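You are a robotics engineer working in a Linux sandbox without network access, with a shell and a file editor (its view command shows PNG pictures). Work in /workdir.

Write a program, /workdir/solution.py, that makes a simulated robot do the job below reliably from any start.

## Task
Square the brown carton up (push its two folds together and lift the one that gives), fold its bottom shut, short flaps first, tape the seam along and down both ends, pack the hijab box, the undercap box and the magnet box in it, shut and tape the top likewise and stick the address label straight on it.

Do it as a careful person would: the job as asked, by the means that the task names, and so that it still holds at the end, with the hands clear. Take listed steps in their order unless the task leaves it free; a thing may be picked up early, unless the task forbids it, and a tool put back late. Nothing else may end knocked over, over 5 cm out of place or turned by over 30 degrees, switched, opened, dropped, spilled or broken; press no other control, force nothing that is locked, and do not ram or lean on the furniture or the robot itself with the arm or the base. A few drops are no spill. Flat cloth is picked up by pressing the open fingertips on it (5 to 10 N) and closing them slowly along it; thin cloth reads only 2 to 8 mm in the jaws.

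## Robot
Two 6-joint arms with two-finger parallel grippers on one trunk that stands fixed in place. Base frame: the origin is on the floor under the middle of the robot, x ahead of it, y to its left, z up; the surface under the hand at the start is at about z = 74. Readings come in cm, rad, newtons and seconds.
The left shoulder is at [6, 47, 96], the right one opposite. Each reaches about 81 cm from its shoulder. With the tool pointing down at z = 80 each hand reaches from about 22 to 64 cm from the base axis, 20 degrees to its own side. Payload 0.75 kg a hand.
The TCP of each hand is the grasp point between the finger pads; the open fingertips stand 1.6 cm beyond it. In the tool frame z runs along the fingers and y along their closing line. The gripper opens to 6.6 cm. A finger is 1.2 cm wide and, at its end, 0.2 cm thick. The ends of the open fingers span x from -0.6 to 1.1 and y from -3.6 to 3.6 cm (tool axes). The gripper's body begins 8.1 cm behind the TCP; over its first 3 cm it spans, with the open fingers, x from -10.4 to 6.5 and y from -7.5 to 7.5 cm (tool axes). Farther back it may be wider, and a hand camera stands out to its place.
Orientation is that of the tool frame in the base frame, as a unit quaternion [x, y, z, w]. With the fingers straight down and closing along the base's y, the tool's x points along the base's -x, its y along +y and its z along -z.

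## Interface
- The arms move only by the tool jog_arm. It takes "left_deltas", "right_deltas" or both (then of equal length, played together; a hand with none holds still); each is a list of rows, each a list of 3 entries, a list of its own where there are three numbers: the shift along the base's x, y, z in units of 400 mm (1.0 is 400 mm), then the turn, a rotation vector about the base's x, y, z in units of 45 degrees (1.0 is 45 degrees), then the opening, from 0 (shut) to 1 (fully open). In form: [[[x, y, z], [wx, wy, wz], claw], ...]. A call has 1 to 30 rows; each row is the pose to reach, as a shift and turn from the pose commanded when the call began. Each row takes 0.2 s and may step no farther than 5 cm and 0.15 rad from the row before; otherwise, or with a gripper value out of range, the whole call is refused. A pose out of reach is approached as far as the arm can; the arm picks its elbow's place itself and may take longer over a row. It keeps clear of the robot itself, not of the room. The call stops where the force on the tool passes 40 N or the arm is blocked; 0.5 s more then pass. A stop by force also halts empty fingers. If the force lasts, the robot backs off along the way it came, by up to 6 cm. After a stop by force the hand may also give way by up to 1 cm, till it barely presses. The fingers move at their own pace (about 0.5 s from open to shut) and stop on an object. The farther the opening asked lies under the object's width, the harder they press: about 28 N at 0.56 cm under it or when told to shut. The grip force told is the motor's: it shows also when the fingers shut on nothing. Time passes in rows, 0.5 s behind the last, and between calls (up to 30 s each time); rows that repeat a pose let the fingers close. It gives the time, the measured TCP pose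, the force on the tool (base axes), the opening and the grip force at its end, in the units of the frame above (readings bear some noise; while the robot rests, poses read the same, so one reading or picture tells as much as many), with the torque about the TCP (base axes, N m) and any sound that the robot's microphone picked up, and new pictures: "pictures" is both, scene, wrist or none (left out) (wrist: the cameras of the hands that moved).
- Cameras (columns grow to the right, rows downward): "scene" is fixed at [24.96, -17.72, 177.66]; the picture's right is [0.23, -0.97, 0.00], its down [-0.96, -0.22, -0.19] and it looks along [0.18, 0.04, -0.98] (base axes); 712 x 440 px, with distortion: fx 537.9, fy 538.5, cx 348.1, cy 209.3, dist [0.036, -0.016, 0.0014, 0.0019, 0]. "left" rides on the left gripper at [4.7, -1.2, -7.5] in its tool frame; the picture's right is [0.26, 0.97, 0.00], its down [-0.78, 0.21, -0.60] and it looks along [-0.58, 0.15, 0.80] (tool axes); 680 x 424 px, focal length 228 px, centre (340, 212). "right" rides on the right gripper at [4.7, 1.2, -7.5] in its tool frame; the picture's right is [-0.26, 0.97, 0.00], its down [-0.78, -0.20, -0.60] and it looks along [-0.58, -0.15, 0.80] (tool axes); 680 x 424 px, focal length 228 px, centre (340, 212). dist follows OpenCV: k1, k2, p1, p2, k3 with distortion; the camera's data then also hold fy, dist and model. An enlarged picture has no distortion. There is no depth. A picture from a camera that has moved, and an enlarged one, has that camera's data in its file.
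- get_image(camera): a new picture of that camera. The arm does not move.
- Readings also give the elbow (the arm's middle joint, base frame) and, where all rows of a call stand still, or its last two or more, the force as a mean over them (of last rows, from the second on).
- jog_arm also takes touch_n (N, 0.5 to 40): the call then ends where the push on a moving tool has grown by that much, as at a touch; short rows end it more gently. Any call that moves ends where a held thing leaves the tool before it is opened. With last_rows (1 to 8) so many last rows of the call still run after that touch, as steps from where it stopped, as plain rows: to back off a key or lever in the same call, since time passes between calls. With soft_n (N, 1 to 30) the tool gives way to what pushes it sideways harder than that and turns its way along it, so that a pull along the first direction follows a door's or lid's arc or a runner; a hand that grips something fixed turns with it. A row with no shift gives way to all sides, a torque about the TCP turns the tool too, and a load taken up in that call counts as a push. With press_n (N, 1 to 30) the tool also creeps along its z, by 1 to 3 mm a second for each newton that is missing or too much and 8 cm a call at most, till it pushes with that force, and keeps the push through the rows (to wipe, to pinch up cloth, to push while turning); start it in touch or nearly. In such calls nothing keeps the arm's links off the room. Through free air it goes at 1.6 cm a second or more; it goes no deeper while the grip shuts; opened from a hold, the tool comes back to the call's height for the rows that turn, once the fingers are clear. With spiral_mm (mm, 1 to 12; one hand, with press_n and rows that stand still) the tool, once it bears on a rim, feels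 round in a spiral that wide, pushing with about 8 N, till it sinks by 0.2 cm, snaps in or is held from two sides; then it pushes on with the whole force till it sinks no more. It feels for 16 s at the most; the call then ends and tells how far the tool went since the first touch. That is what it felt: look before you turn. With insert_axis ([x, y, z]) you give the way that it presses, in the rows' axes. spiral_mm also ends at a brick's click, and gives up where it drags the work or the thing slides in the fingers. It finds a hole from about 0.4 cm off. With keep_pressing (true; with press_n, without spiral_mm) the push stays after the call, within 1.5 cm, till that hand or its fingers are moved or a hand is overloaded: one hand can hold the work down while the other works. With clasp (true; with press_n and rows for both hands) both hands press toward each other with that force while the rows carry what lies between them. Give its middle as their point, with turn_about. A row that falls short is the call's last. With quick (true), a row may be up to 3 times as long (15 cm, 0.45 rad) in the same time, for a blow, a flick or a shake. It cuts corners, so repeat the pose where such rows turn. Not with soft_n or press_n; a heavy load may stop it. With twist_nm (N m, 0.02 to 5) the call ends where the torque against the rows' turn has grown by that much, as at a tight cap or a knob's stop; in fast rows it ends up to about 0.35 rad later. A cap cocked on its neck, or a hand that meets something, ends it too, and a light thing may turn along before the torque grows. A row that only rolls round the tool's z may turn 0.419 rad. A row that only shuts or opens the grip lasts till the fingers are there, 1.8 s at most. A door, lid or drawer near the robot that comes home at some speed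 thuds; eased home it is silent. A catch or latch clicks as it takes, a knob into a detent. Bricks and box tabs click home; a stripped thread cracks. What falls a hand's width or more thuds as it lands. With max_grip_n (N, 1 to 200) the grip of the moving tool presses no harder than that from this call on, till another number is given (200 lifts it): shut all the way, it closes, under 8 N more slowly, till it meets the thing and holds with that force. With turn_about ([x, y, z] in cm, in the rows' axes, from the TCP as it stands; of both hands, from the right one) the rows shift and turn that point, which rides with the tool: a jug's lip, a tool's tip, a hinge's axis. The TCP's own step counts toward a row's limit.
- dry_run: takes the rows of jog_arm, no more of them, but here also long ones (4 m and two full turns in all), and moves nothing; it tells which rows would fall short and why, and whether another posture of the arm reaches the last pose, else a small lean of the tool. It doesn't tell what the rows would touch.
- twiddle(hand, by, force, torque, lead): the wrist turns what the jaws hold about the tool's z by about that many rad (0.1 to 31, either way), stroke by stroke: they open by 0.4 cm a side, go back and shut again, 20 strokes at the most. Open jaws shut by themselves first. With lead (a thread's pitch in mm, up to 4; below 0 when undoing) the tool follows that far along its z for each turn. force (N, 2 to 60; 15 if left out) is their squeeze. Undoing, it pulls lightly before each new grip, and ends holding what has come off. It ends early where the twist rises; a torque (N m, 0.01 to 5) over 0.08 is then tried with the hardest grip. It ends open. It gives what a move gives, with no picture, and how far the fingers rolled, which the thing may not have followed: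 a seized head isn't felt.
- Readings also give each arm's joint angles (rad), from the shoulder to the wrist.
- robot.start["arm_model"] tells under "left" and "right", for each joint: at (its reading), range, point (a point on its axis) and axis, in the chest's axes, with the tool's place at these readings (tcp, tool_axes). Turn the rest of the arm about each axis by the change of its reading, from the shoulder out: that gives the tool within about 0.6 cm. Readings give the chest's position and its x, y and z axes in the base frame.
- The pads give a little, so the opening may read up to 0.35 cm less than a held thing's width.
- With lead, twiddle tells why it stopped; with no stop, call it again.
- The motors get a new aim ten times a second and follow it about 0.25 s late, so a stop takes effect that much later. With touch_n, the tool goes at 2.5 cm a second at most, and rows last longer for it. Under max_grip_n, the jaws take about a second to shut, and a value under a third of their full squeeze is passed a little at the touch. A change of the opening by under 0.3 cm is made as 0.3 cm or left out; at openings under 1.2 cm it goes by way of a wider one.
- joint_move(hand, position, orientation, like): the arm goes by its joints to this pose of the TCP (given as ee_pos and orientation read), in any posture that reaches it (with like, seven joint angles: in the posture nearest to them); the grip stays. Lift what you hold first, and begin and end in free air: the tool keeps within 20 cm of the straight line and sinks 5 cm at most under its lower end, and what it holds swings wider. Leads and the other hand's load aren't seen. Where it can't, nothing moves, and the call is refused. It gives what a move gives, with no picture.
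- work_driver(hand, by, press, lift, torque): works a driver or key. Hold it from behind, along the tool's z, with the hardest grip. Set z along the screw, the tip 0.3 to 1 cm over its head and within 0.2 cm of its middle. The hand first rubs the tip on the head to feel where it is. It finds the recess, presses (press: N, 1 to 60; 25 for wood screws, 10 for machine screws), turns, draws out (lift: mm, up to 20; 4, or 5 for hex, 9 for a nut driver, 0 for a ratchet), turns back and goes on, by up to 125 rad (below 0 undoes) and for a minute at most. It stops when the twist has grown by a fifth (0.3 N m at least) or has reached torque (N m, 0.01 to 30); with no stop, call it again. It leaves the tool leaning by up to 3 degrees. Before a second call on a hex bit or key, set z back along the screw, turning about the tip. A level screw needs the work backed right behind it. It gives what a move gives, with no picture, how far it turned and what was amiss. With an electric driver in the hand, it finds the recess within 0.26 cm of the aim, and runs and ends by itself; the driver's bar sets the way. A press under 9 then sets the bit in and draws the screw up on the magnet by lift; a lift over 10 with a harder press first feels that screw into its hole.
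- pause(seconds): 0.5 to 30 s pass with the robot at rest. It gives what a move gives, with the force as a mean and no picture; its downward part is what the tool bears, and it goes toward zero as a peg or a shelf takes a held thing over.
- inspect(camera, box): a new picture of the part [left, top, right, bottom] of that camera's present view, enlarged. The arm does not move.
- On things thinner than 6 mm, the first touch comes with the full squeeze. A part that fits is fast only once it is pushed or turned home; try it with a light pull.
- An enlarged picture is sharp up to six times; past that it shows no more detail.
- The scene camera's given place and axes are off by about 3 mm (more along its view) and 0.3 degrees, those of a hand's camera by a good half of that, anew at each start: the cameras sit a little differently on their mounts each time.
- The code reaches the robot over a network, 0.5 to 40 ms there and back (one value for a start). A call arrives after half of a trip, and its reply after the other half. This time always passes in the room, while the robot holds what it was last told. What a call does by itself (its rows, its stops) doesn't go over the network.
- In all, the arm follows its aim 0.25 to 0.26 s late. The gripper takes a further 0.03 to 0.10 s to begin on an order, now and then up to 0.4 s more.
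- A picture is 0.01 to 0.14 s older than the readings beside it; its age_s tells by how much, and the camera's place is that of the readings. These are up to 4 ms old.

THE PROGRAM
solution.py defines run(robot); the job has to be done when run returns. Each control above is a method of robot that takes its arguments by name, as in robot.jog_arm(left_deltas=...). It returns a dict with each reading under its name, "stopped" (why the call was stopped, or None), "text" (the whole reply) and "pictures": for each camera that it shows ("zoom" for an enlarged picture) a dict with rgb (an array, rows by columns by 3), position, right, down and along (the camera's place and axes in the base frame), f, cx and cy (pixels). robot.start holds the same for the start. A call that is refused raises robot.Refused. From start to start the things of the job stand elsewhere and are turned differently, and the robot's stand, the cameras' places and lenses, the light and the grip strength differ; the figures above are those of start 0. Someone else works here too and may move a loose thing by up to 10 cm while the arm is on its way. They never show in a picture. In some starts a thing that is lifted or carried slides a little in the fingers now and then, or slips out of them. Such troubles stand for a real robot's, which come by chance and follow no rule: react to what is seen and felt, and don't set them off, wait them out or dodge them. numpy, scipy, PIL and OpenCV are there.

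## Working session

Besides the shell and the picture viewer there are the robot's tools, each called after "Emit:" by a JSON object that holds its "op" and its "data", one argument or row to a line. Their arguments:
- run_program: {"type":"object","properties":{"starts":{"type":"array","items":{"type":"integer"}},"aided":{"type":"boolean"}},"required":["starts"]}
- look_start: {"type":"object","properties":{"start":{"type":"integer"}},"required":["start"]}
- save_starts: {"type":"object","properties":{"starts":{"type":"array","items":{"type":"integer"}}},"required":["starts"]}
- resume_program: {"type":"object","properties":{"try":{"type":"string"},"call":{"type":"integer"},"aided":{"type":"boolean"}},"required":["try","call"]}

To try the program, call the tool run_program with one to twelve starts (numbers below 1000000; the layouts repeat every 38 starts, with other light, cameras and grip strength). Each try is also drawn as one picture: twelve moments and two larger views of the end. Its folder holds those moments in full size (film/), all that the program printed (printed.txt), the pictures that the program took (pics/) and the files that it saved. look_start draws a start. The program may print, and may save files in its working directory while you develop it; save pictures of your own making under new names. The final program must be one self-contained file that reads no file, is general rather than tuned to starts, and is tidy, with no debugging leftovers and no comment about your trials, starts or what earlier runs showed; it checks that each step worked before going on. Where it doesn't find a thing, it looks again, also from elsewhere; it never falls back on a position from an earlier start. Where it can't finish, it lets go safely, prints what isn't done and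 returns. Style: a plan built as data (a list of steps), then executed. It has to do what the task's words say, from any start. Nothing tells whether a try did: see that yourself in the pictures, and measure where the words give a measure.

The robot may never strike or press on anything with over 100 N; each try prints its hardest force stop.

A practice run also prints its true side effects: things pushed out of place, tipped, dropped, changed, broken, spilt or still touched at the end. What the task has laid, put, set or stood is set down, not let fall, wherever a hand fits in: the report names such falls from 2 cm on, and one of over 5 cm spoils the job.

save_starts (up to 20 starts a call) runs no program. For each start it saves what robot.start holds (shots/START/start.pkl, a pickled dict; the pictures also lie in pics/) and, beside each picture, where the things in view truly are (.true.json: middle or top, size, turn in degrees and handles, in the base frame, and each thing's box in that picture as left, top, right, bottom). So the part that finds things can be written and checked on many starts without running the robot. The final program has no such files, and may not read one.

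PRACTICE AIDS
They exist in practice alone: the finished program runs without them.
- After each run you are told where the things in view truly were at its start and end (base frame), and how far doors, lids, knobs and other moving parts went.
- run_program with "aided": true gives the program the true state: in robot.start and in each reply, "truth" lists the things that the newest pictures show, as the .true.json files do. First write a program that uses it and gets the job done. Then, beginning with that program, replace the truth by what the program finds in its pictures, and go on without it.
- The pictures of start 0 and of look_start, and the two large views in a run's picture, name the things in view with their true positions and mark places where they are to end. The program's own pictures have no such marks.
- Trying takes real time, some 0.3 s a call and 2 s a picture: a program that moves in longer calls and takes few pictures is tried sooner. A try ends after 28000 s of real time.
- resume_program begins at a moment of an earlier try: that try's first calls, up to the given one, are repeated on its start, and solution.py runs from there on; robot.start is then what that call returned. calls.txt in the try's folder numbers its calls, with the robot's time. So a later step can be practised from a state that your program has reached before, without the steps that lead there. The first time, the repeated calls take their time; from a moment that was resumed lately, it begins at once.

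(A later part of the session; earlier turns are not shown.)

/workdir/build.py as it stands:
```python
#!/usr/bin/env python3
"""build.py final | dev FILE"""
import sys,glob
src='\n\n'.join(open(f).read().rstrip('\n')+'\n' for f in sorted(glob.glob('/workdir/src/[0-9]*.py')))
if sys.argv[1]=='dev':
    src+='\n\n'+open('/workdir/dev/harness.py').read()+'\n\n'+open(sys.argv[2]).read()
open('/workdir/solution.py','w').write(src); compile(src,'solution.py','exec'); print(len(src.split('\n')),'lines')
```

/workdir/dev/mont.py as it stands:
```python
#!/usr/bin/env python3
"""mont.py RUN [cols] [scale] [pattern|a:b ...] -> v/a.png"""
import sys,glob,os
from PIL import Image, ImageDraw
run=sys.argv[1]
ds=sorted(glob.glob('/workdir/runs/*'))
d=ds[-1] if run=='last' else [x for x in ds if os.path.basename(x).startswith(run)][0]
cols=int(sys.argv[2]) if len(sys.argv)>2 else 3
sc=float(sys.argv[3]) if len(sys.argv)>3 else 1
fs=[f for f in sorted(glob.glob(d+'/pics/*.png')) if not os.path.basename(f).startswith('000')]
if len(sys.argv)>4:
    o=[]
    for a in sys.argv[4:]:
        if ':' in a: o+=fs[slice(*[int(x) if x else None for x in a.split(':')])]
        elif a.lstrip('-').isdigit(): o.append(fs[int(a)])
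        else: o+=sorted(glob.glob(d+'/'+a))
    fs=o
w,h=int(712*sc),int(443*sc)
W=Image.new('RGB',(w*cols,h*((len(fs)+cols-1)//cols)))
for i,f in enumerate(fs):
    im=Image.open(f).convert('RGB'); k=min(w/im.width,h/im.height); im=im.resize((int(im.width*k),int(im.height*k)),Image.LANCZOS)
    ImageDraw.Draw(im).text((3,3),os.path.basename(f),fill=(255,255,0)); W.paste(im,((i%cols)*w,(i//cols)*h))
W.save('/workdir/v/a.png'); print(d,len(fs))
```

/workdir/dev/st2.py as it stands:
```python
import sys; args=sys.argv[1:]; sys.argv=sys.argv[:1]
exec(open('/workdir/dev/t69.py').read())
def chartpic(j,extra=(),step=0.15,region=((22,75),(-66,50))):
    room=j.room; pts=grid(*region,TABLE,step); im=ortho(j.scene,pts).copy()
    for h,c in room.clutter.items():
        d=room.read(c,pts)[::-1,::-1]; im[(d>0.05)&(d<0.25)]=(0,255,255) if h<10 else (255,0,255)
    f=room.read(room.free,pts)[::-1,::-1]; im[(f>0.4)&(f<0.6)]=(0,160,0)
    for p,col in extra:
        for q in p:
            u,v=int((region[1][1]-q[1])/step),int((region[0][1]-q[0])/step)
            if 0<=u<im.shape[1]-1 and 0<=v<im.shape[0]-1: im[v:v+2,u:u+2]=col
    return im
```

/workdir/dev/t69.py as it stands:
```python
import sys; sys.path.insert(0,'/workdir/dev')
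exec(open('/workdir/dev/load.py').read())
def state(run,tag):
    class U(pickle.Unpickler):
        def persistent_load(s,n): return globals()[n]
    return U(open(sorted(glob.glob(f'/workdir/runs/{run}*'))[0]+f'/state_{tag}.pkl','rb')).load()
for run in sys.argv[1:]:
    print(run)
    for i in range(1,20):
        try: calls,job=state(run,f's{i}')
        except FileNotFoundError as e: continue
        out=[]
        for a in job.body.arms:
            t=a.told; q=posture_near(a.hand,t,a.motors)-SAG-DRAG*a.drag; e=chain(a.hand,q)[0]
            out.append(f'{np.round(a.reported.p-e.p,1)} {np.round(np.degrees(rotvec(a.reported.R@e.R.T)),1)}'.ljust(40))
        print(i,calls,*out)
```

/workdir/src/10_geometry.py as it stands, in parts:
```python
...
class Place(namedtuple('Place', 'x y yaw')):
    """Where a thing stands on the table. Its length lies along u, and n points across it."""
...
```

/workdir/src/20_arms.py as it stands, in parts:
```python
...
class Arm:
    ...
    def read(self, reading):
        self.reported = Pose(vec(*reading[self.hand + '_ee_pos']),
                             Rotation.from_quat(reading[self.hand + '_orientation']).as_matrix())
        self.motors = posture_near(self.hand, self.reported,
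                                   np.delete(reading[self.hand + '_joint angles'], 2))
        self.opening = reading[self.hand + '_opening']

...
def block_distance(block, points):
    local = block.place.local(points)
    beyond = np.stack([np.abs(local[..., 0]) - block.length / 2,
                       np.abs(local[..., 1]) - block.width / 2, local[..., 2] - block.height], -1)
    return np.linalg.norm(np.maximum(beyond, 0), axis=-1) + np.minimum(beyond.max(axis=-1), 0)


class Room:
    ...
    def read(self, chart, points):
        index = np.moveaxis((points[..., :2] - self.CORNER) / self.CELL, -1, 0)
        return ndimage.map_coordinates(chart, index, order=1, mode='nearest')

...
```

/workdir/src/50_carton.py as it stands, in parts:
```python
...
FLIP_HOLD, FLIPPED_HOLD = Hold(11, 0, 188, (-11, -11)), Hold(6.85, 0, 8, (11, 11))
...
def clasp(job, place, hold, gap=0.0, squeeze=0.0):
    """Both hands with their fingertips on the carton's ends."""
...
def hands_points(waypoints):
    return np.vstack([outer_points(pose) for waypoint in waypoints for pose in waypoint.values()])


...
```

```bash
cd /workdir; sed -n 95,479p src/20_arms.py
```

```text
        q[3::2] = near[3::2] + wrap(q[3::2] - near[3::2], math.tau)
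    return min(options, key=lambda q: np.abs(q - near).sum())


def blend(a, b, share):
    R = matrix(share * rotvec(b.R @ a.R.T)) @ a.R
    push = None if a.push is None or b.push is None else a.push + share * (b.push - a.push)
    return Pose(a.p + share * (b.p - a.p), R, b.grip, push)


def steps_between(a, b, length, angle):
    return max(1, math.ceil(max(norm(b.p - a.p) / length, norm(rotvec(b.R @ a.R.T)) / angle) - 1e-6))


def best_posture(hand, path):
    """The posture to begin a path in, and how easily the arm follows it (over 0 if it can)."""
    poses = [path[0]]
    for a, b in zip(path, path[1:]):
        count = steps_between(a, b, 6, 0.2)
        poses += [blend(a, b, (i + 1) / count) for i in range(count)]
    reach = (min(slack(hand, pose) for pose in poses) - 3.5) / 10
    options = []
    for first in postures(hand, path[0]):
        Q = np.array(list(itertools.accumulate(poses, lambda q, pose: posture_near(hand, pose, q),
                                               initial=first)))
        margin = min((Q - JOINT_LOW).min(), (JOINT_HIGH - Q).min(),
                     (Q[:, WRIST_BEND] * np.sign(first[WRIST_BEND])).min() - 0.1) - 0.08
        options.append((min(margin, 0.4) - 0.04 * np.abs(Q[:, 3]).mean(), margin, first))
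    _, margin, first = max(options, key=lambda option: option[0])
    return first, min(reach, margin)


class Arm:
    """One arm: where it is meant to be, what it is told, and where it is."""

    def __init__(self, hand, reading):
        self.hand, self.offsets = hand, np.zeros(6)
        self.empty()
        self.relax()
        self.read(reading)
        self.restart(min(1.0, self.opening / OPENING))

    def empty(self):
        self.carry(TIP * Z, 0.0, ZERO, np.zeros((0, 3)))

    def carry(self, point, weight, centre, extent):
        """Notes the held thing: where it works, its weight and centre, and its outer points."""
        self.point, self.weight, self.centre, self.extent = point, weight, centre, extent

    def read(self, reading):
        self.reported = Pose(vec(*reading[self.hand + '_ee_pos']),
                             Rotation.from_quat(reading[self.hand + '_orientation']).as_matrix())
        self.motors = posture_near(self.hand, self.reported,
                                   np.delete(reading[self.hand + '_joint angles'], 2))
        self.opening = reading[self.hand + '_opening']

    @property
    def joints(self):
        return self.motors + self.offsets

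    @property
    def pose(self):
        return chain(self.hand, self.joints)[0]

    def restart(self, grip):
        """Takes the measured pose as the commanded one, which is roughly so after a stop."""
        self.told, self.goal = self.reported, self.pose._replace(grip=grip, push=ZERO)
        self.q, self.drag, self.told_exactly = self.joints, np.zeros(6), False

    def relax(self):
        """Forgets the corrections that were made to the commands."""
        self.bias, self.trim = SAG, np.zeros(6)

    def _holding_torque(self, q):
        return self.weight * jacobian(self.hand, q, self.centre)[2]

    def aim(self, goal):
        """The command that brings the soft arm to a goal and makes it push there."""
        q = posture_near(self.hand, goal, self.q)
        self.drag = np.clip(self.drag + (q - self.q) / 0.003, -1, 1)
        self.q, self.goal = q, goal
        torque = goal.push @ jacobian(self.hand, q, self.point)[:3] + self._holding_torque(q)
        lead = DRAG * (1 + self.weight / 12) * self.drag + self.bias + torque / STIFFNESS
        motors = chain(self.hand, q - self.offsets)[0]
        lead = self.trim + jacobian(self.hand, q - self.offsets) @ lead
        return within_reach(self.hand, Pose(motors.p + lead[:3], matrix(lead[3:]) @ motors.R, goal.grip), 2)

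    def at(self, place, R, grip=None, push=None):
        """The pose that puts the working point at a place."""
        return Pose(place - R @ self.point, R, grip, push)

    def place(self):
        """Where the working point is."""
        return self.pose.p + self.pose.R @ self.point

    def lag(self):
        """How far the working point is short of its goal."""
        return self.goal.p + self.goal.R @ self.point - self.place()

    def correct(self):
        """Takes up what the arm falls short by in free air."""
        shift = np.clip(self.goal.p - self.pose.p, -1.5, 1.5)
        twist = np.clip(rotvec(self.goal.R @ self.pose.R.T), -0.06, 0.06)
        self.trim = self.trim + 0.8 * np.r_[shift, twist]

    def force(self, free=None):
        """The force on the working point, from how far the joints yield.

        free is a direction in which the force is known to be small.
        """
        q, told = self.joints, posture_near(self.hand, self.told, self.motors)
        yielded = self.motors - told + SAG + DRAG * self.drag
        torque = (STIFFNESS * yielded + self._holding_torque(q)) / TORQUE_NOISE
        lever = jacobian(self.hand, q, self.point)[:3].T / TORQUE_NOISE[:, None]
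        if free is not None:
            lever, torque = np.vstack([lever, free / 1.5]), np.r_[torque, 0]
        return np.linalg.lstsq(lever, torque, rcond=None)[0]

    def give(self, direction):
        """How far the working point yields to one newton."""
        lever = direction @ jacobian(self.hand, self.q, self.point)[:3]
        return float((lever ** 2 / STIFFNESS).sum())


def hand_points(grip):
    """Points on the outside of a hand (tool axes): fingers, rail, camera, bracket and wrist."""
    half = grip * OPENING / 2
    points = [(x * (0.6 + 0.34 * back), y * min(half + 0.2 + 0.5 * back, 6.5), TIP - back)
              for back in (0, 1.2, 2.5, 4, 6.5) for x in (-1, 0, 1) for y in (-1, 1)]
    points += [(x, y, z) for x in (-2, 2) for y in (-7.5, -4, 0, 4, 7.5) for z in (-8.1, -11.1)]
    points += [(x, y, z) for x in (-10.4, -7) for y in (-2.2, 2.2) for z in (-8.1, -12)]
    points += [(6.5, y, z) for y in (-2.5, 0, 2.5) for z in (-6.8, -9.5)]
    points += [(x, y, z) for x in (-3.5, 3.5) for y in (-3.5, 3.5) for z in (-15, -19, -23)]
    return np.array(points, float)


def outer_points(pose, extent=np.zeros((0, 3))):
    return pose.p + np.vstack([hand_points(pose.grip), extent]) @ pose.R.T


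def sweep(hand, start, end, lift):
    """Poses along a straight line of the joints, with the arm raised in between."""
    shares = np.linspace(0, 1, 8 + math.ceil(np.abs(end - start).sum() / 0.02))[:, None]
    line = start + shares * (end - start)
    line[:, 1:3] += lift * np.clip(5 * np.minimum(shares, 1 - shares), 0, 1) * (RAISED - line[:, 1:3])
    poses = [chain(hand, q)[0] for q in line]
    kept = poses[:1]
    for pose, following in zip(poses[1:], poses[2:]):
        if steps_between(kept[-1], following, 4.4, 0.135) > 1:
            kept.append(pose)
    return kept[1:] + poses[-1:]


class Body:
    """Both arms, moved together."""

    def __init__(self, robot, room):
        self.robot, self.room = robot, room
        self.left, self.right = self.arms = Arm('left', robot.start), Arm('right', robot.start)
        self.heard = ''

    def _take(self, reading):
        self.heard += ''.join(line for line in reading['text'].splitlines() if line.startswith('heard'))
        for arm in self.arms:
            arm.read(reading)

    def _jog(self, commands, goals, options):
        """Plays the commands for these goals. Gives the goals to go on with, and why they stopped."""
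        rows = {arm.hand + '_deltas': [[((c.p - arm.told.p) / 40).tolist(),
                                        (rotvec(c.R @ arm.told.R.T) / (math.pi / 4)).tolist(),
                                        float(np.clip(c.grip, 0, 1))] for c in path]
                for arm, path in commands.items()}
        reading = self.robot.jog_arm(**rows, **options)
        self._take(reading)
        for arm, path in commands.items():
            arm.told = path[-1]
        if reading['stopped']:
            for arm in self.arms:
                arm.restart(arm.goal.grip)
            lost = re.search(r'row (\d+) \((\w+) hand\): the held thing left', reading['stopped'])
            if lost and not len(getattr(self, lost[2]).extent):
                # The open fingers have only come off something that they touched.
                return goals[int(lost[1]) - 1:], None
            return [], reading['stopped']
        short = re.search(r'out of reach.*?row (\d+)(?:.*?short by ([\d.]+) cm and ([\d.]+) rad)?', reading['text'])
        if not short:
            return [], None
        for arm, goal in goals[int(short[1]) - 1].items():
            arm.told, arm.told_exactly = arm.aim(goal._replace(p=arm.pose.p, R=arm.pose.R)), False
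        slight = short[2] and float(short[2]) < 1 and float(short[3]) < 0.08
        return goals[int(short[1]):], None if slight else 'a pose was out of reach'

    def move(self, waypoints, speed=4.0, spin=0.12, hold=0, may_stop=False, **options):
        """Follows straight lines through waypoints, each a pose for every arm that moves.

        speed and spin are cm and rad to a row. Tells whether the arms got to the end.
        """
        arms = list(waypoints[0])
        last, goals = {arm: arm.goal for arm in arms}, []
        for waypoint in waypoints:
            full = {arm: Pose(*(old if new is None else new
                                for old, new in zip(last[arm], waypoint[arm]))) for arm in arms}
            count = max(max(steps_between(last[arm], full[arm], speed, spin),
                            math.ceil(norm(full[arm].push - last[arm].push) / 2.5)) for arm in arms)
            goals += [{arm: blend(last[arm], full[arm], (i + 1) / count) for arm in arms}
                      for i in range(count)]
            last = full
        goals += [last] * hold
        self.heard = ''
        while goals:
            commands, rows = {arm: [arm.told] for arm in arms}, []
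            while goals and len(rows) < 25 and all(
                    norm(rotvec(goals[0][arm].R @ arm.told.R.T)) < 2.7 for arm in arms):
                aims = {arm: arm.aim(goal) for arm, goal in goals[0].items()}
                count = max(steps_between(commands[arm][-1], aims[arm], 4.9, 0.148) for arm in arms)
                rows += [goals.pop(0)] * count
                for arm, path in commands.items():
                    path += [blend(path[-1], aims[arm], (i + 1) / count) for i in range(count)]
            left_over, why = self._jog({arm: path[1:] for arm, path in commands.items()}, rows, options)
            if why and may_stop:
                return False
            if why:
                raise Trouble(f'the arm stopped ({why})')
            goals = left_over + goals
        return True

    def go(self, arm, *poses, **options):
        return self.move([{arm: pose} for pose in poses], **options)

    def shift(self, arm, by, **options):
        return self.go(arm, Pose(arm.goal.p + by), **options)

    def wait(self, seconds):
        self._take(self.robot.pause(seconds=seconds))

    def settle(self, *arms, times=1):
        """Brings arms that are in free air onto their goals."""
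        for _ in range(times):
            for arm in arms:
                arm.correct()
            self.move([{arm: Pose() for arm in arms}])
        for arm in arms:
            arm.correct()

    def touch_down(self, arms, depth, step):
        """Lowers the hands step by step, each until it bears on something."""
        for _ in range(round(depth / step)):
            free = [arm for arm in arms if arm.lag()[2] > -0.38]
            if free:
                self.move([{arm: Pose(arm.goal.p - step * Z) for arm in free}])

    def level(self, arm, tolerance=0.06):
        """Works the arm through its friction to just the height of its goal."""
        for _ in range(8):
            short = arm.goal.p[2] - arm.pose.p[2]
            if abs(short) < tolerance:
                return
            change = np.r_[np.linalg.solve(jacobian(arm.hand, arm.q)[:3, :3], short * Z), ZERO]
            reverses = (change * arm.drag < 0) & (np.abs(change) > 0.001)
            arm.drag = np.where(reverses, np.sign(change) / 2, arm.drag)
            arm.bias = arm.bias + change
            self.go(arm, Pose())

    def set_joints(self, arm, motors):
        """Commands the joints themselves, after which the commanded pose is known exactly."""
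        pose = chain(arm.hand, motors)[0]
        reading = self.robot.joint_move(hand=arm.hand, position=pose.p.tolist(),
                                        orientation=Rotation.from_matrix(pose.R).as_quat().tolist(),
                                        like=np.insert(motors, 2, 0).tolist())
        self._take(reading)
        arm.restart(arm.goal.grip)
        if reading['stopped']:
            raise Trouble(f"the arm stopped ({reading['stopped']})")
        arm.told, arm.told_exactly = pose, True

    def flip_wrist(self, arm):
        """Bends a nearly straight wrist over to its other side, which jogging cannot do."""
        motors = arm.q - arm.offsets
        motors[WRIST_BEND] *= -1
        self.set_joints(arm, motors)

    def _route(self, arm, end, grip):
        """The lowest sweep to a posture that keeps the hand and its load clear of the room."""
        def clearance(pose):
            points = outer_points(pose._replace(grip=grip), arm.extent)
            return min(self.room.clearance(points), points[:, 2].min() - TABLE)

        wanted = np.clip(0.8 * min(clearance(arm.goal), clearance(chain(arm.hand, end)[0])), 1, 3)
        routes = []
        for lift in (0, 0.15, 0.3, 0.5, 0.8):
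            poses = sweep(arm.hand, arm.q, end, lift)
            lacking = sum(max(0.0, wanted - clearance(pose)) for pose in poses)
            routes.append((lacking + lift, poses))
            if not lacking:
                break
        return [pose._replace(grip=grip, push=ZERO) for pose in min(routes, key=lambda r: r[0])[1]]

    def _sweep(self, ends, grips):
        routes = {arm: self._route(arm, end, grips[arm]) for arm, end in ends.items()}
        for arm in ends:
            arm.relax()
        self.move([{arm: route[min(i, len(route) - 1)] for arm, route in routes.items()}
                   for i in range(max(map(len, routes.values())))], speed=4.5, spin=0.14)

    def travel(self, waypoints):
        """Swings the arms through free air to the first waypoint, in postures that suit them all."""
        ends, grips, folded = {}, {}, {}
        for arm, first in waypoints[0].items():
            ends[arm], ease = best_posture(arm.hand, [waypoint[arm] for waypoint in waypoints])
            if ease < -0.2:
                raise Trouble(f'the {arm.hand} arm cannot reach that')
            grips[arm] = arm.goal.grip if first.grip is None else first.grip
            bend = arm.q[WRIST_BEND]
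            if bend * ends[arm][WRIST_BEND] < 0:
                rolls = ends[arm] if bend > 0 else arm.q
                folded[arm] = np.r_[FOLDED, rolls[3], 0.3 * np.sign(bend), rolls[5]]
        if folded:
            self._sweep(folded, grips)
        for arm in folded:
            self.flip_wrist(arm)
        self._sweep(ends, grips)
        for arm, end in ends.items():
            if np.abs(arm.joints - end).max() > 0.5:
                raise Trouble(f'the {arm.hand} arm took another posture')
            if not arm.told_exactly:
                goal = arm.goal
                self.set_joints(arm, arm.motors + SAG)
                self.go(arm, goal)
            arm.correct()

    def reach(self, arm, *poses):
        self.travel([{arm: pose} for pose in poses])


Block = namedtuple('Block', 'place length width height')


def block_distance(block, points):
    local = block.place.local(points)
    beyond = np.stack([np.abs(local[..., 0]) - block.length / 2,
                       np.abs(local[..., 1]) - block.width / 2, local[..., 2] - block.height], -1)
    return np.linalg.norm(np.maximum(beyond, 0), axis=-1) + np.minimum(beyond.max(axis=-1), 0)


class Room:
    """What stands in the hands' way: known things as blocks, and other clutter as maps."""

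    CORNER, CELLS, CELL = vec(15, -85), (150, 300), 0.5
    LOW, TALL = 4.5, 30.0
    UNSEEN = {'unseen near': Block(Place(55, 0, 0), 60, 180, 9.5),
              'unseen far': Block(Place(75, 0, 0), 28, 180, TALL)}

    def __init__(self):
        self.blocks = {'platform': Block(Place(0, 0, 0), 42, 140, 10.5), **self.UNSEEN}
        self.edge = 25.0
        self.clutter, self.free = {}, np.zeros(self.CELLS)

    def cells(self):
        index = np.moveaxis(np.indices(self.CELLS), 0, -1)
        return np.dstack([self.CORNER + self.CELL * index, np.full(self.CELLS, TABLE)])

    def chart(self, low, tall, free):
        """Takes the cells that hold low or tall clutter, and those that are free."""
        self.clutter = {height: self.CELL * np.maximum(ndimage.distance_transform_edt(~mask) - 0.8, 0)
                        for height, mask in ((self.LOW, low), (self.TALL, tall)) if mask.any()}
        self.free = self.CELL * ndimage.distance_transform_edt(free)

    def read(self, chart, points):
        index = np.moveaxis((points[..., :2] - self.CORNER) / self.CELL, -1, 0)
        return ndimage.map_coordinates(chart, index, order=1, mode='nearest')

    def elbow_room(self, points):
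        """How far points lie inside the free part of the table."""
        return self.read(self.free, points)

    def distances(self, points, without=()):
        """How far points are from everything on the table but the things named."""
        found = [np.hypot(self.read(chart, points), np.maximum(points[..., 2] - TABLE - height, 0))
                 for height, chart in self.clutter.items()]
        found += [block_distance(block, points) for name, block in self.blocks.items()
                  if name not in without]
        return np.min(found, axis=0)

    def clearance(self, points, without=()):
        return float(self.distances(points, without).min())
```

```bash
cd /workdir; ls runs/153_start12/film; python dev/mont.py 153_start12 2 0.9 pics/456_scene.png pics/453_zoom.png; sed -n 1,95p src/20_arms.py
```

```text
00_0s.png
01_67s.png
02_117s.png
03_183s.png
04_296s.png
05_324s.png
06_413s.png
07_529s.png
08_690s.png
09_724s.png
10_779s.png
11_840s.png
/workdir/runs/153_start12 2
# --------------------------------------------------------------------------------------------
# The arms
# --------------------------------------------------------------------------------------------

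TIP = 1.6
OPENING = 6.6
SHOULDER = {'left': vec(6, 47, 96), 'right': vec(6, -47, 96)}
MIRROR = {'left': -1, 'right': 1}
UPPER_ARM, FOREARM, WRIST_TO_TCP = vec(6, 0, 30), 30.0, 20.0
ARM_LENGTH = norm(UPPER_ARM) + FOREARM
JOINT_LOW = vec(-3.05, -1.81, 0.035, -3.05, -1.83, -3.05)
JOINT_HIGH = vec(3.05, 1.22, 3.10, 3.05, 2.19, 3.05)
WRIST_BEND = 4
FOLDED = vec(0.1, -0.35, 2.0)
RAISED = vec(-0.35, 1.3)

# The joints are soft: their stiffness (N cm/rad), how far friction and gravity leave them behind
# their command (rad), and how uncertain the torques are that follow from this (N cm).
STIFFNESS = vec(6000, 26500, 22700, 1200, 4000, 1000)
DRAG = vec(2.2, 10, 6, 3.5, 4, 3) / 1000
SAG = vec(0.5, -6, -3.5, 0, 0, 0) / 1000
TORQUE_NOISE = vec(15, 250, 140, 6, 15, 5)

# A pose of the TCP, the opening (0 to 1) and the force to exert there. None keeps what was.
Pose = namedtuple('Pose', 'p R grip push', defaults=(None,) * 4)


def tip_at(point, R, grip=None, push=None):
    return Pose(point - TIP * R[:, 2], R, grip, push)


def moved(pose, shift):
    return pose._replace(p=pose.p + shift)


def about_z(angle):
    sin, cos = math.sin(angle), math.cos(angle)
    return np.array([[cos, -sin, 0], [sin, cos, 0], [0, 0, 1]])


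def about_y(angle):
    sin, cos = math.sin(angle), math.cos(angle)
    return np.array([[cos, 0, sin], [0, 1, 0], [-sin, 0, cos]])


def chain(hand, q):
    """The TCP's pose at these joint angles, with each joint's axis and a point on it."""
    side, shoulder = MIRROR[hand], SHOULDER[hand]
    base = about_z(side * q[0])
    elbow = shoulder + base @ about_y(q[1]) @ UPPER_ARM
    forearm = base @ about_y(q[1] + q[2])
    wrist = elbow + FOREARM * forearm[:, 2]
    rolled = forearm @ about_z(side * q[3])
    R = rolled @ about_y(q[4]) @ about_z(side * q[5])
    axes = [side * Z, base[:, 1], base[:, 1], side * forearm[:, 2], rolled[:, 1], side * R[:, 2]]
    points = [shoulder, shoulder, elbow, wrist, wrist, wrist]
    return Pose(wrist + WRIST_TO_TCP * R[:, 2], R), np.array(axes), np.array(points)


def jacobian(hand, q, point=ZERO):
    """How a point of the tool (tool axes) moves and turns with the joints."""
    pose, axes, points = chain(hand, q)
    return np.vstack([np.cross(axes, pose.p + pose.R @ point - points).T, axes.T])


def slack(hand, pose):
    """How much farther the arm could stretch at this pose."""
    return ARM_LENGTH - norm(pose.p - WRIST_TO_TCP * pose.R[:, 2] - SHOULDER[hand])


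def within_reach(hand, pose, spare):
    """The pose, drawn toward the shoulder if the arm could not stretch that much farther."""
    inward = unit(SHOULDER[hand] - pose.p + WRIST_TO_TCP * pose.R[:, 2])
    return moved(pose, max(0.0, spare - slack(hand, pose)) * inward)


def postures(hand, pose):
    """The joint angles for a pose, with the wrist bent one way and the other."""
    wrist = pose.p - WRIST_TO_TCP * pose.R[:, 2] - SHOULDER[hand]
    upper, crook = norm(UPPER_ARM), math.atan2(UPPER_ARM[0], UPPER_ARM[2])
    swing, side = math.atan2(wrist[1], wrist[0]), MIRROR[hand]
    bend = math.acos(min(1.0, (wrist @ wrist - upper ** 2 - FOREARM ** 2) / (2 * upper * FOREARM)))
    lift = (math.atan2(norm(wrist[:2]), wrist[2]) - crook
            - math.atan2(FOREARM * math.sin(bend), upper + FOREARM * math.cos(bend)))
    M = (about_z(swing) @ about_y(lift + bend + crook)).T @ pose.R
    roll, spin = math.atan2(M[1, 2], M[0, 2]), math.atan2(M[2, 1], -M[2, 0])
    pitch = math.acos(min(1.0, max(-1.0, M[2, 2])))
    return [vec(side * swing, lift, bend + crook, side * wrap(roll + half, math.tau), sign * pitch,
                side * wrap(spin + half, math.tau)) for sign, half in ((1, 0), (-1, math.pi))]


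def posture_near(hand, pose, near):
    options = postures(hand, pose)
    for q in options:
        q[3::2] = near[3::2] + wrap(q[3::2] - near[3::2], math.tau)
```

View /workdir/v/a.png

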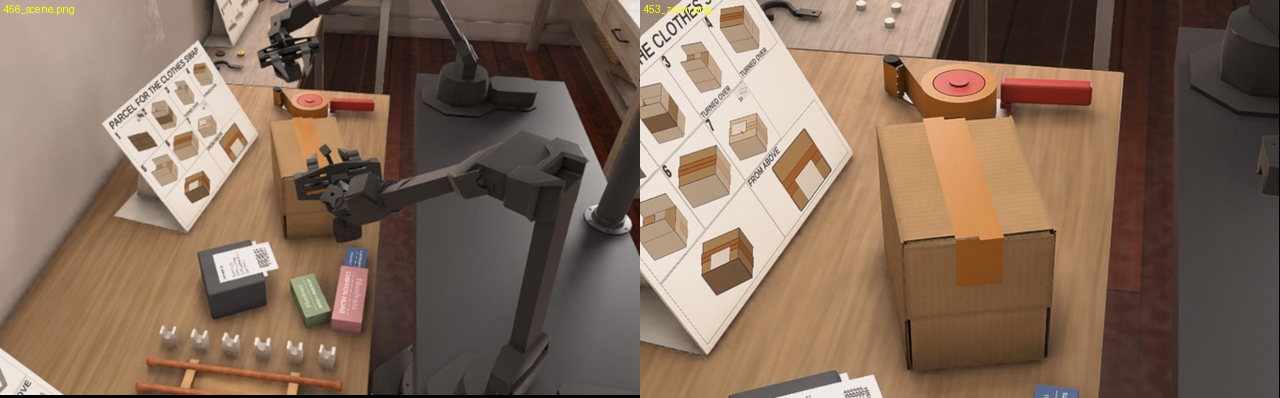

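```bash
cd /workdir; cat > dev/t91.py <<'E'
exec(open('/workdir/dev/st2.py').read())
c,job=state('153_start12','s9'); print(job.flipping,job.standing,job.boxes.values())
for P in (job.flipping,Place(42.2,-6.5,-70.6)):
    pts=hands_points([clasp(job,P,FLIP_HOLD,g) for g in (0,2)])
    print({n:round(float(block_distance(b,pts).min()),1) for n,b in job.room.blocks.items()})
E
python dev/t91.py; ./lg 153_start15 200 | tail -16; ./lg 153_start16 200 | tail -24; ./lg 153_start37 200 | tail -22
```

```text
Place(x=42, y=-7, yaw=-73) Place(x=37, y=-6, yaw=-50) dict_values([Place(x=np.float64(29.583272283272283), y=np.float64(22.270105006105005), yaw=np.float64(88.02408638288739)), Place(x=np.float64(37.782), y=np.float64(23.094), yaw=np.float64(117.17811130468667)), Place(x=np.float64(29.764), y=np.float64(11.26), yaw=np.float64(89.89729889870995))])
{'platform': 6.6, 'carton': -5.0, 'gun': 6.0, 'gun handle': 11.8, 'feeder': 5.9, 'label': 4.1, 'undercap box': 1.3, 'hijab box': -0.3, 'magnet box': 0.4}
{'platform': 5.9, 'carton': -4.3, 'gun': 6.0, 'gun handle': 13.2, 'feeder': 6.5, 'label': 4.6, 'undercap box': 2.1, 'hijab box': -0.4, 'magnet box': 0.4}
>> 0 find the things call 0 t=0
   flat [49.1 -10.4 -89.8] TRUE [49 -10.5 -90]
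>> 1 move the boxes out of the way call 54 t=79
XX call 136 Trouble(a box is out of reach) make_room:2566
   look_closely hijab box [44.5 4.8 1.1] exp [44.8 5.5 1.1] TRUE ([44.4 4.9 75.9] 1 0)
   hold_now hijab box [0.1 0 -0] 0 0.84
   look_closely hijab box [51.5 9.9 -14] exp [51.8 10.8 -17.2] TRUE ([51.5 10.1 75.9] -14 0)
   hold_now hijab box [0.5 0 -0.3] 32 0.58
   !! call 210 stopped in row 3 (left hand): F40 
XX call 210 Trouble(the arm stopped (stopped in row 3 (left hand): F40)) move:436 < go:441 < set_box_down:2515 < make_room:2563
   hold_now hijab box [0.8 0 -1] 16.6 0.29
XX call 227 Trouble(there is no room for the boxes beside the carton) choose_parking:2541 < make_room:2558
XX call 230 Trouble(there is no room for the boxes beside the carton) choose_parking:2541 < make_room:2558
XX call 233 Trouble(there is no room for the boxes beside the carton) choose_parking:2541 < make_room:2558
XX call 236 Trouble(there is no room for the boxes beside the carton) choose_parking:2541 < make_room:2558
END [move the boxes out of the way] 324.1
   confirm [0.1 -0.1 0] 0 0.54 0.54
   squeeze 4 missing 0.9 F [1 1.9 0.2] [1.7 -3.1 0.1] lag [-0.3 -0.2] give 0.21 0.44
   stand ([37.2 -6.2 -46.8] (6 85 42 90 0)) TRUE [36.7 -5.9 -46] {fbf: 8 rbf: 93 rw: 87} (86.6 90)
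   confirm [-0.1 0.1 0] -1 0.47 0.47
   squeeze 4 missing 0.9 F [0.6 1.8 -0.1] [1.5 -3.4 -0.1] lag [-0.3 0] give 0.18 0.31
   stand ([37.1 -6 -54.2] (6 85 42 90 0)) TRUE [36.7 -5.6 -54] {fbf: 8 rbf: 93 rw: 87} (86.6 90)
   confirm [0 0.3 0] -1 0.5 0.48
   stand ([42.3 -2.5 -51.8] (6 90 48 85 0)) TRUE [41.9 -1.9 -51] {fbf: 8 lw: 87 rbf: 93} (86.6 90)
XX call 277 Trouble(the long flaps do not fold down) fold_long_flaps:1862
   stand ([42.3 -2.4 -52.1] (6 90 48 90 0)) TRUE [41.9 -1.9 -51] {fbf: 8 lw: 87 rbf: 93} (86.6 90)
   confirm [0.1 -0.1 0] -1 0.6 0.61
   squeeze 5 missing -0.8 F [-1.2 1 -1.3] [3.5 -4.7 -0.7] lag [-0 0.4] give 0.06 0.53
   stand ([37.2 -6.2 -52.8] (6 90 48 90 0)) TRUE [36.7 -5.8 -52] {fbf: 8 rbf: 93 rw: 87} (86.6 90)
   confirm [0.1 0.5 0] -2 0.52 0.51
   stand ([42.5 -2.3 -49.1] (6 90 48 90 0)) TRUE [42.1 -1.8 -48] {fbf: 8 lw: 87 rbf: 93} (86.6 90)
XX call 310 Trouble(the long flaps do not fold down) fold_long_flaps:1862
   stand ([42.5 -2.2 -48.7] (6 90 48 90 0)) TRUE [42.1 -1.8 -48] {fbf: 8 lw: 87 rbf: 93} (86.6 90)
   confirm [-0.1 0.2 0] 0 0.55 0.54
   squeeze 4 missing 0.6 F [0.1 2.9 -0] [0.8 -3.5 0.2] lag [-0.3 -0.1] give 0.26 0.37
   stand ([37.3 -6.2 -50.9] (6 90 48 90 0)) TRUE [36.8 -5.7 -50] {fbf: 8 rbf: 93 rw: 87} (86.6 90)
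   confirm [0.1 0.6 0] -1 0.51 0.51
   stand ([42.4 -2.2 -48.1] (6 90 50 85 0)) TRUE [41.9 -1.8 -47] {fbf: 8 lw: 87 lbf: 90} (86.6 90)
XX call 339 Trouble(the long flaps do not fold down) fold_long_flaps:1862
END [fold the long bottom flaps] 637.8
   stand None TRUE [36 -6.5 -51] {bbf: 0 ltf: 1 bw: 91 rw: 89} (79.2 25)
   stand None TRUE [36 -6.5 -51] {bbf: 0 ltf: 1 bw: 91 rw: 89} (79.2 25)
   stand None TRUE [36 -6.5 -51] {bbf: 0 ltf: 1 bw: 91 rw: 89} (79.2 25)
   stand None TRUE [36 -6.5 -51] {bbf: 0 ltf: 1 bw: 91 rw: 89} (79.2 25)
   stand None TRUE [36 -6.5 -51] {bw: 91 btf: -1 rw: 89 lw: 89 ltf: 1 ftf: 2} (79.2 25)
   stand ([40 13.2 -1.3] (0 36 -48 0 0)) TRUE [36 -6.5 -51] {bw: 91 btf: -1 rw: 89 lw: 89 ltf: 1 ftf: 2} (79.2 25)
>> 4 fold the short bottom flaps call 232 t=428
   stand None TRUE [47.8 3.1 -51] {bbf: 0 ltf: 1 bw: 91 rw: 89} (79.2 25)
   stand None TRUE [47.8 3.1 -51] {bbf: 0 ltf: 1 bw: 91 rw: 89} (79.2 25)
   stand None TRUE [47.8 3.1 -51] {bbf: 0 ltf: 1 bw: 91 rw: 89} (79.2 25)
   stand ([29.8 11.3 38.1] (-6 36 78 0 24)) TRUE [47.8 3.1 -51] {bbf: 0 ltf: 1 bw: 91 rw: 89} (79.2 25)
XX call 235 Trouble(the left arm cannot reach that) travel:524 < move_carton:1659 < shift_carton:1742 < fold_short_flaps:1766
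   stand None TRUE [36 -6.5 -51] {bbf: 0 ltf: 1 bw: 91 rw: 89} (79.2 25)
   stand None TRUE [36 -6.5 -51] {bbf: 0 ltf: 1 bw: 91 rw: 89} (79.2 25)
   stand None TRUE [36 -6.5 -51] {bbf: 0 ltf: 1 bw: 91 rw: 89} (79.2 25)
   stand ([19.1 6.8 91.6] (-6 12 72 0 -24)) TRUE [36 -6.5 -51] {bbf: 0 ltf: 1 bw: 91 rw: 89} (79.2 25)
XX call 237 Trouble(the left arm cannot reach that) travel:524 < move_carton:1659 < shift_carton:1742 < fold_short_flaps:1766
   stand ([19.1 6.7 90.8] (54 12 72 0 -24)) TRUE [36 -6.5 129] {bbf: 0 ltf: 1 bw: 91 rw: 89} (79.2 25)
XX call 238 Trouble(the left arm cannot reach that) travel:524 < move_carton:1659 < shift_carton:1742 < fold_short_flaps:1766
   stand ([19.1 6.6 90.8] (54 12 72 0 -24)) TRUE [36 -6.5 129] {bbf: 0 ltf: 1 bw: 91 rw: 89} (79.2 25)
XX call 239 Trouble(the left arm cannot reach that) travel:524 < move_carton:1659 < shift_carton:1742 < fold_short_flaps:1766
END [fold the short bottom flaps] 535.4
```

```bash
cd /workdir; ./lg 153_start16 200 | grep -A22 '^>> 4' ; ./lg 153_start37 200 | grep -A12 '^>> 3'; ls runs/153_start37/film runs/153_start15/film | tr '\n' ' '; ls runs/153_start37/pics | grep png | tail -32 | tr '\n' ' '; sed -n 216,226p runs/153_start37/calls.txt | tr '\n' ';'
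```

```text
>> 4 fold the short bottom flaps call 201 t=351
   stand ([37.1 -5.8 -49.1] (0 0 0 0 8)) TRUE [35.9 -4.3 -48] {fbf: 1 rw: 79} (86.6 90)
   confirm [0.1 0.3 0] 1 0.47 0.47
   !! call 208 stopped in row 3 (right hand): the held thing left the tool 
   stand ([37.1 -5.9 -49.9] (0 85 0 90 0)) TRUE [36.8 -5.6 -50] {fbf: -1 rbf: 93 rw: 89} (86.6 90)
>> 5 fold the long bottom flaps call 218 t=402
   stand ([37.1 -5.9 -49.9] (0 85 0 90 0)) TRUE [36.8 -5.6 -50] {fbf: -1 rbf: 93 rw: 89} (86.6 90)
   confirm [0.1 0.4 0] 0 0.53 0.54
   stand ([42.7 -1.4 -43.6] (6 85 42 85 0)) TRUE [42.2 -1.1 -43] {fbf: 8 lw: 87 lbf: 90} (86.6 90)
XX call 237 Trouble(the long flaps do not fold down) fold_long_flaps:1862
   stand ([42.6 -1.4 -43.3] (6 85 42 90 0)) TRUE [42.2 -1.1 -43] {fbf: 8 lw: 87 lbf: 90} (86.6 90)
   confirm [0.1 -0.1 0] 0 0.54 0.54
   squeeze 4 missing 0.9 F [1 1.9 0.2] [1.7 -3.1 0.1] lag [-0.3 -0.2] give 0.21 0.44
   stand ([37.2 -6.2 -46.8] (6 85 42 90 0)) TRUE [36.7 -5.9 -46] {fbf: 8 rbf: 93 rw: 87} (86.6 90)
   confirm [-0.1 0.1 0] -1 0.47 0.47
   squeeze 4 missing 0.9 F [0.6 1.8 -0.1] [1.5 -3.4 -0.1] lag [-0.3 0] give 0.18 0.31
   stand ([37.1 -6 -54.2] (6 85 42 90 0)) TRUE [36.7 -5.6 -54] {fbf: 8 rbf: 93 rw: 87} (86.6 90)
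   confirm [0 0.3 0] -1 0.5 0.48
   stand ([42.3 -2.5 -51.8] (6 90 48 85 0)) TRUE [41.9 -1.9 -51] {fbf: 8 lw: 87 rbf: 93} (86.6 90)
XX call 277 Trouble(the long flaps do not fold down) fold_long_flaps:1862
   stand ([42.3 -2.4 -52.1] (6 90 48 90 0)) TRUE [41.9 -1.9 -51] {fbf: 8 lw: 87 rbf: 93} (86.6 90)
   confirm [0.1 -0.1 0] -1 0.6 0.61
   squeeze 5 missing -0.8 F [-1.2 1 -1.3] [3.5 -4.7 -0.7] lag [-0 0.4] give 0.06 0.53
>> 3 stand the carton bottom up call 209 t=339
   lying ([38.4 -20.4 -106.7] 96) TRUE [37.9 -19.8 -106] {rbf: 0 rw: 92 bw: 88 btf: -1} (74.2 0)
   confirm [-0.1 0.3 0] 2 0.54 0.54
   squeeze 5 missing -0.1 F [2.4 4.5 -0.4] [-1.4 -5.9 -1.4] lag [0.3 -0.2] give 0.4 0.08
   !! call 223  right hand out of reach approached as far as the arm can: row 5 (row 5: joint 5 at its end (1 is at the shoulder); short by 1 cm and 0.017 rad)
   stand None TRUE [36 -6.5 -51] {bbf: 0 ltf: 1 bw: 91 rw: 89} (79.2 25)
   stand None TRUE [36 -6.5 -51] {bbf: 0 ltf: 1 bw: 91 rw: 89} (79.2 25)
   stand None TRUE [36 -6.5 -51] {bbf: 0 ltf: 1 bw: 91 rw: 89} (79.2 25)
   stand None TRUE [36 -6.5 -51] {bbf: 0 ltf: 1 bw: 91 rw: 89} (79.2 25)
   stand None TRUE [36 -6.5 -51] {bw: 91 btf: -1 rw: 89 lw: 89 ltf: 1 ftf: 2} (79.2 25)
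   stand ([40 13.2 -1.3] (0 36 -48 0 0)) TRUE [36 -6.5 -51] {bw: 91 btf: -1 rw: 89 lw: 89 ltf: 1 ftf: 2} (79.2 25)
>> 4 fold the short bottom flaps call 232 t=428
   stand None TRUE [47.8 3.1 -51] {bbf: 0 ltf: 1 bw: 91 rw: 89} (79.2 25)
runs/153_start15/film: 00_0s.png 01_80s.png 02_110s.png 03_173s.png 04_205s.png 05_227s.png 06_257s.png 07_300s.png 08_325s.png 09_342s.png 10_357s.png 11_373s.png  runs/153_start37/film: 00_0s.png 01_42s.png 02_76s.png 03_90s.png 04_112s.png 05_181s.png 06_204s.png 07_250s.png 08_285s.png 09_353s.png 10_428s.png 11_535s.png 126_left.png 136_left.png 142_left.png 145_left.png 153_scene.png 154_scene.png 155_scene.png 156_scene.png 159_scene.png 164_scene.png 167_scene.png 172_scene.png 175_scene.png 180_scene.png 183_scene.png 188_scene.png 192_scene.png 195_scene.png 199_scene.png 224_zoom.png 236_zoom.png 237_zoom.png 243_scene.png 257_zoom.png 258_scene.png 262_right.png 264_zoom.png 265_scene.png 266_zoom.png 267_scene.png 268_zoom.png 269_zoom.png 216 355.6 s jog_arm;217 356.4 s jog_arm;218 357.5 s jog_arm;219 358.4 s jog_arm;220 363.9 s jog_arm;221 368.1 s jog_arm;222 370.0 s jog_arm;223 371.5 s jog_arm;224 374.7 s jog_arm;225 376.1 s joint_move;226 377.4 s joint_move;
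```

View /workdir/runs/153_start37/film.png

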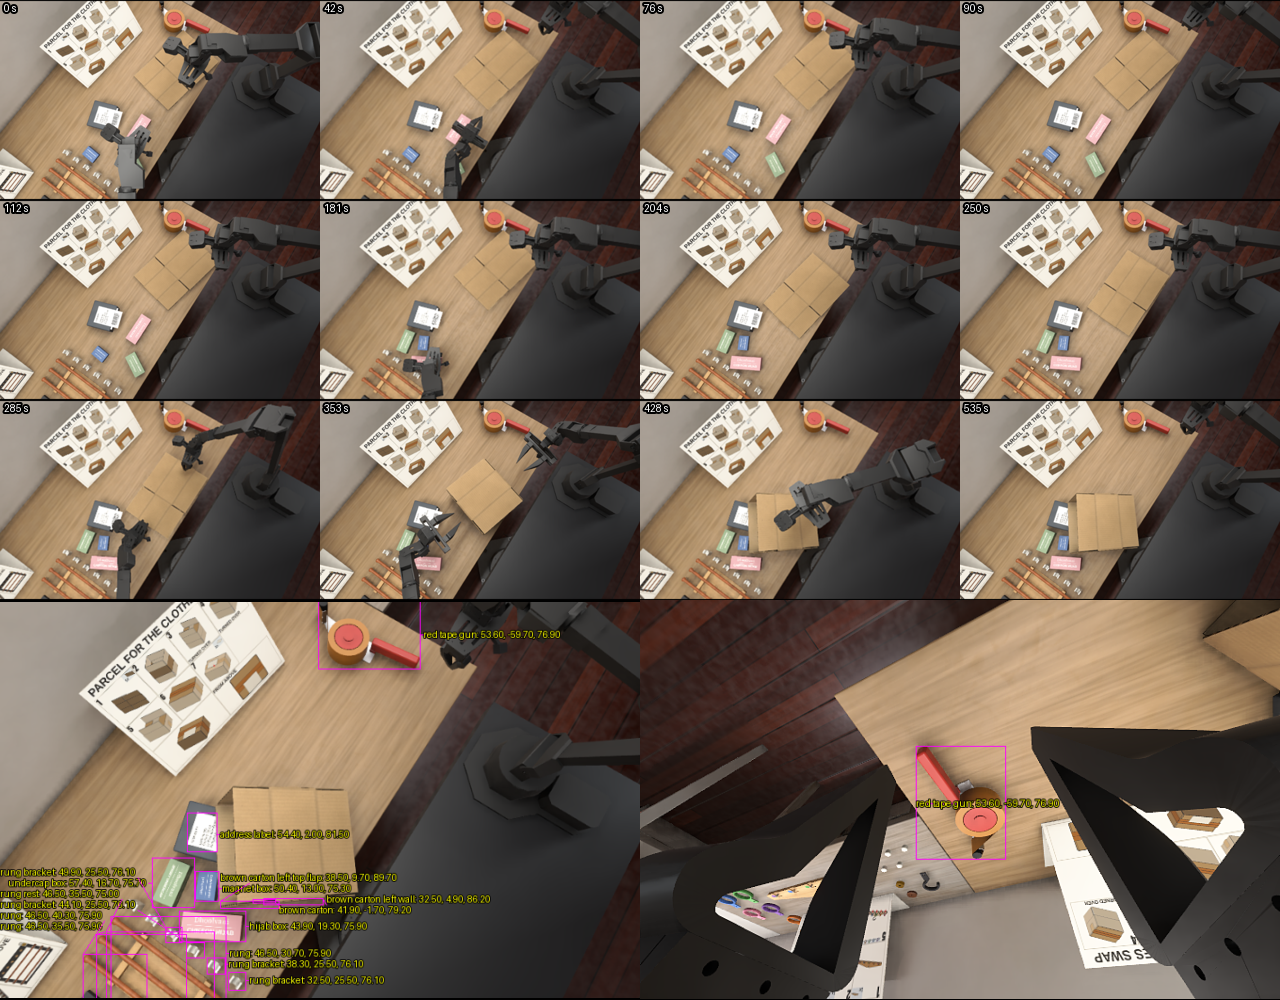

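```bash
cd /workdir; ./lg 153_start37 200 | grep -A16 '^>> 2'; cat dev/r7.py dev/r6.py; python build.py dev dev/r7.py; echo 153_start16 5 > dev/which.txt
```

```text
>> 2 square the carton up call 131 t=186
   flat [44.2 -30.2 -102.4] TRUE None
   flat [44.2 -30.2 -102.4] TRUE None
   flat [41 -15.5 -100.8] TRUE None
   flat [41.1 -15.6 -101.4] TRUE None
   flat [38.3 -16.6 -86.1] TRUE None
   flat [38.5 -17.3 -86.7] TRUE None
   flat [38.2 -16.6 -86] TRUE None
   flat [38.4 -17.4 -86.7] TRUE None
   flat [39 -17.2 -89.8] TRUE None
   flat [39.1 -17.9 -90.2] TRUE None
   flat [39.6 -17.1 -90.9] TRUE None
   flat [39.5 -17.6 -91.5] TRUE None
   lying ([40 -15.1 -87.6] 50) TRUE [39.7 -15.4 -89] {lw: 51 bw: 129} (74.2 0)
   lying ([38.5 -19.8 -105.7] 93) TRUE [37.9 -19.8 -106] {rbf: 0 rw: 92 bw: 88 btf: -1} (74.2 0)
>> 3 stand the carton bottom up call 209 t=339
   lying ([38.4 -20.4 -106.7] 96) TRUE [37.9 -19.8 -106] {rbf: 0 rw: 92 bw: 88 btf: -1} (74.2 0)
def run(robot):
    run_,idx,*more=open('/workdir/dev/which.txt').read().split(); idx=int(idx)
    job=load_job(robot,run_,f's{idx}'); n=int(more[0]) if more else 1
    def fn():
        job.zoom(job.carton.at(up=job.rim),17); P,a,_=truth_carton(job); c=job.carton
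        log('   at',job.robot.calls,'L',rnd(c.local(job.left.place())),'push',rnd(job.left.goal.push@c.axes),'R',rnd(c.local(job.right.place())),'push',rnd(job.right.goal.push@c.axes),rnd(P),a)
    chop(job,fn,n); nosweep(job); globals()["save_job"]=lambda *a:None
    PLAN[idx]=PLAN[idx]._replace(tries=1)
    go_on(job,idx,idx+1)
import os
def run(robot):
    run_,idx,*more=open('/workdir/dev/which.txt').read().split(); idx=int(idx)
    job=load_job(robot,run_,f's{idx}'); trace_roller(job,True)
    for a in job.body.arms: a.__dict__.setdefault('told_exactly',False)
    if not more: PLAN[idx]=PLAN[idx]._replace(tries=1)
    go_on(job,idx,int(more[0]) if more else idx+1)
3024 lines
```

Emit:
{"op": "resume_program", "data": {
  "try": "153_start16",
  "call": 218,
  "aided": true
}}

```text
start 16: the program ran to its end; ended at 452 s after 63 calls; force stops 0; side effects: none; picture: runs/154_start16/film.png
truly, at the start (base frame, cm): brown carton middle [44.2, -25.1, 74.2], turned -90.0 degrees; hijab box middle [41.6, -7.5, 75.9], turned 8.0 degrees; brown carton inside top [39.7, -25.1, 81.8], turned -90.0 degrees; undercap box middle [36.0, 6.8, 75.7], turned -3.0 degrees; magnet box middle [42.9, 17.3, 75.3], turned 164.0 degrees; address label middle [56.0, 9.0, 81.5], turned -90.0 degrees; brown carton back wall middle [44.3, -40.1, 75.1], turned to 178.0 degrees (shut 90.0, open 0.0); brown carton back top flap middle [53.2, -40.0, 75.1], turned to 0.0 degrees (shut 90.0, open 0.0); brown carton front top flap middle [53.1, -25.0, 74.2], turned to 0.0 degrees (shut 90.0, open 0.0); brown carton back bottom flap middle [35.4, -40.1, 75.1], turned to 0.0 degrees (shut 90.0, open 0.0); brown carton left wall middle [44.2, -21.6, 74.8],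 turned to 2.0 degrees (shut 90.0, open 0.0); brown carton left top flap middle [52.6, -21.5, 74.8], turned to 0.0 degrees (shut 90.0, open 0.0); brown carton front bottom flap middle [35.3, -25.1, 74.2], turned to 0.0 degrees (shut 90.0, open 0.0); rung bracket middle [32.5, 25.5, 76.1], turned -94.0 degrees; rung bracket middle [38.3, 25.5, 76.1], turned -90.0 degrees; brown carton left bottom flap middle [35.7, -21.6, 74.8], turned to 0.0 degrees (shut 90.0, open 0.0)
truly, at the end (base frame, cm): brown carton middle [37.2, -6.4, 86.6], turned -43.0 degrees; hijab box middle [34.2, 18.9, 75.9], turned -16.0 degrees; brown carton inside top [42.4, -0.8, 91.1], turned -43.0 degrees; undercap box middle [46.4, 16.9, 75.7], turned 89.0 degrees; magnet box middle [57.2, 20.2, 75.3], turned 89.0 degrees; address label middle [56.0, 9.0, 81.5], turned -90.0 degrees; rung bracket middle [32.5, 25.5, 76.1], turned -94.0 degrees; rung bracket middle [38.3, 25.5, 76.1], turned -90.0 degrees; rung middle [46.5, 35.5, 75.9], turned 0.0 degrees; rung middle [46.5, 40.3, 75.9], turned 0.0 degrees; rung middle [46.5, 30.7, 75.9], turned 0.0 degrees; rung bracket middle [44.1, 25.5, 76.1], turned -86.0 degrees; brown carton left wall middle [34.5, 6.7, 86.6], turned to 87.4 degrees (shut 90.0, open 0.0); rung rest middle [46.5, 35.5, 75.0], turned -90.0 degrees; brown carton left bottom flap middle [37.2, 3.9, 91.3], turned to 90.6 degrees (shut 90.0, open 0.0); red tape gun middle [47.4, -61.6, 76.9], turned 10.0 degrees
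truly, parts that move: brown carton back wall turns from 90 (shut) to 0 (open) degrees: 178 at the start, 45 to 178 on the way, 92.6 at the end; brown carton back top flap turns from 90 (shut) to 0 (open) degrees: 0 at the start, 0 to 5.7 on the way, 1.6 at the end; brown carton front top flap turns from 90 (shut) to 0 (open) degrees: 0 at the start, -1.9 to 0.5 on the way, -1.4 at the end; brown carton back bottom flap turns from 90 (shut) to 0 (open) degrees: 0 at the start, -1.5 to 81.9 on the way, 44.2 at the end; brown carton left wall turns from 90 (shut) to 0 (open) degrees: 2 at the start, 2 to 135 on the way, 87.4 at the end; brown carton left top flap turns from 90 (shut) to 0 (open) degrees: 0 at the start, 0 to 0 on the way, -0 at the end; brown carton front bottom flap turns from 90 (shut) to 0 (open) degrees: 0 at the start, -1.5 to 22.9 on the way, 8.2 at the end; brown carton left bottom flap turns from 90 (shut) to 0 (open) degrees: 0 at the start, 0 to 153.3 on the way, 90.6 at the end
Trying to fold the long bottom flaps: the long flaps do not fold down.
UNDONE fold the long bottom flaps
```

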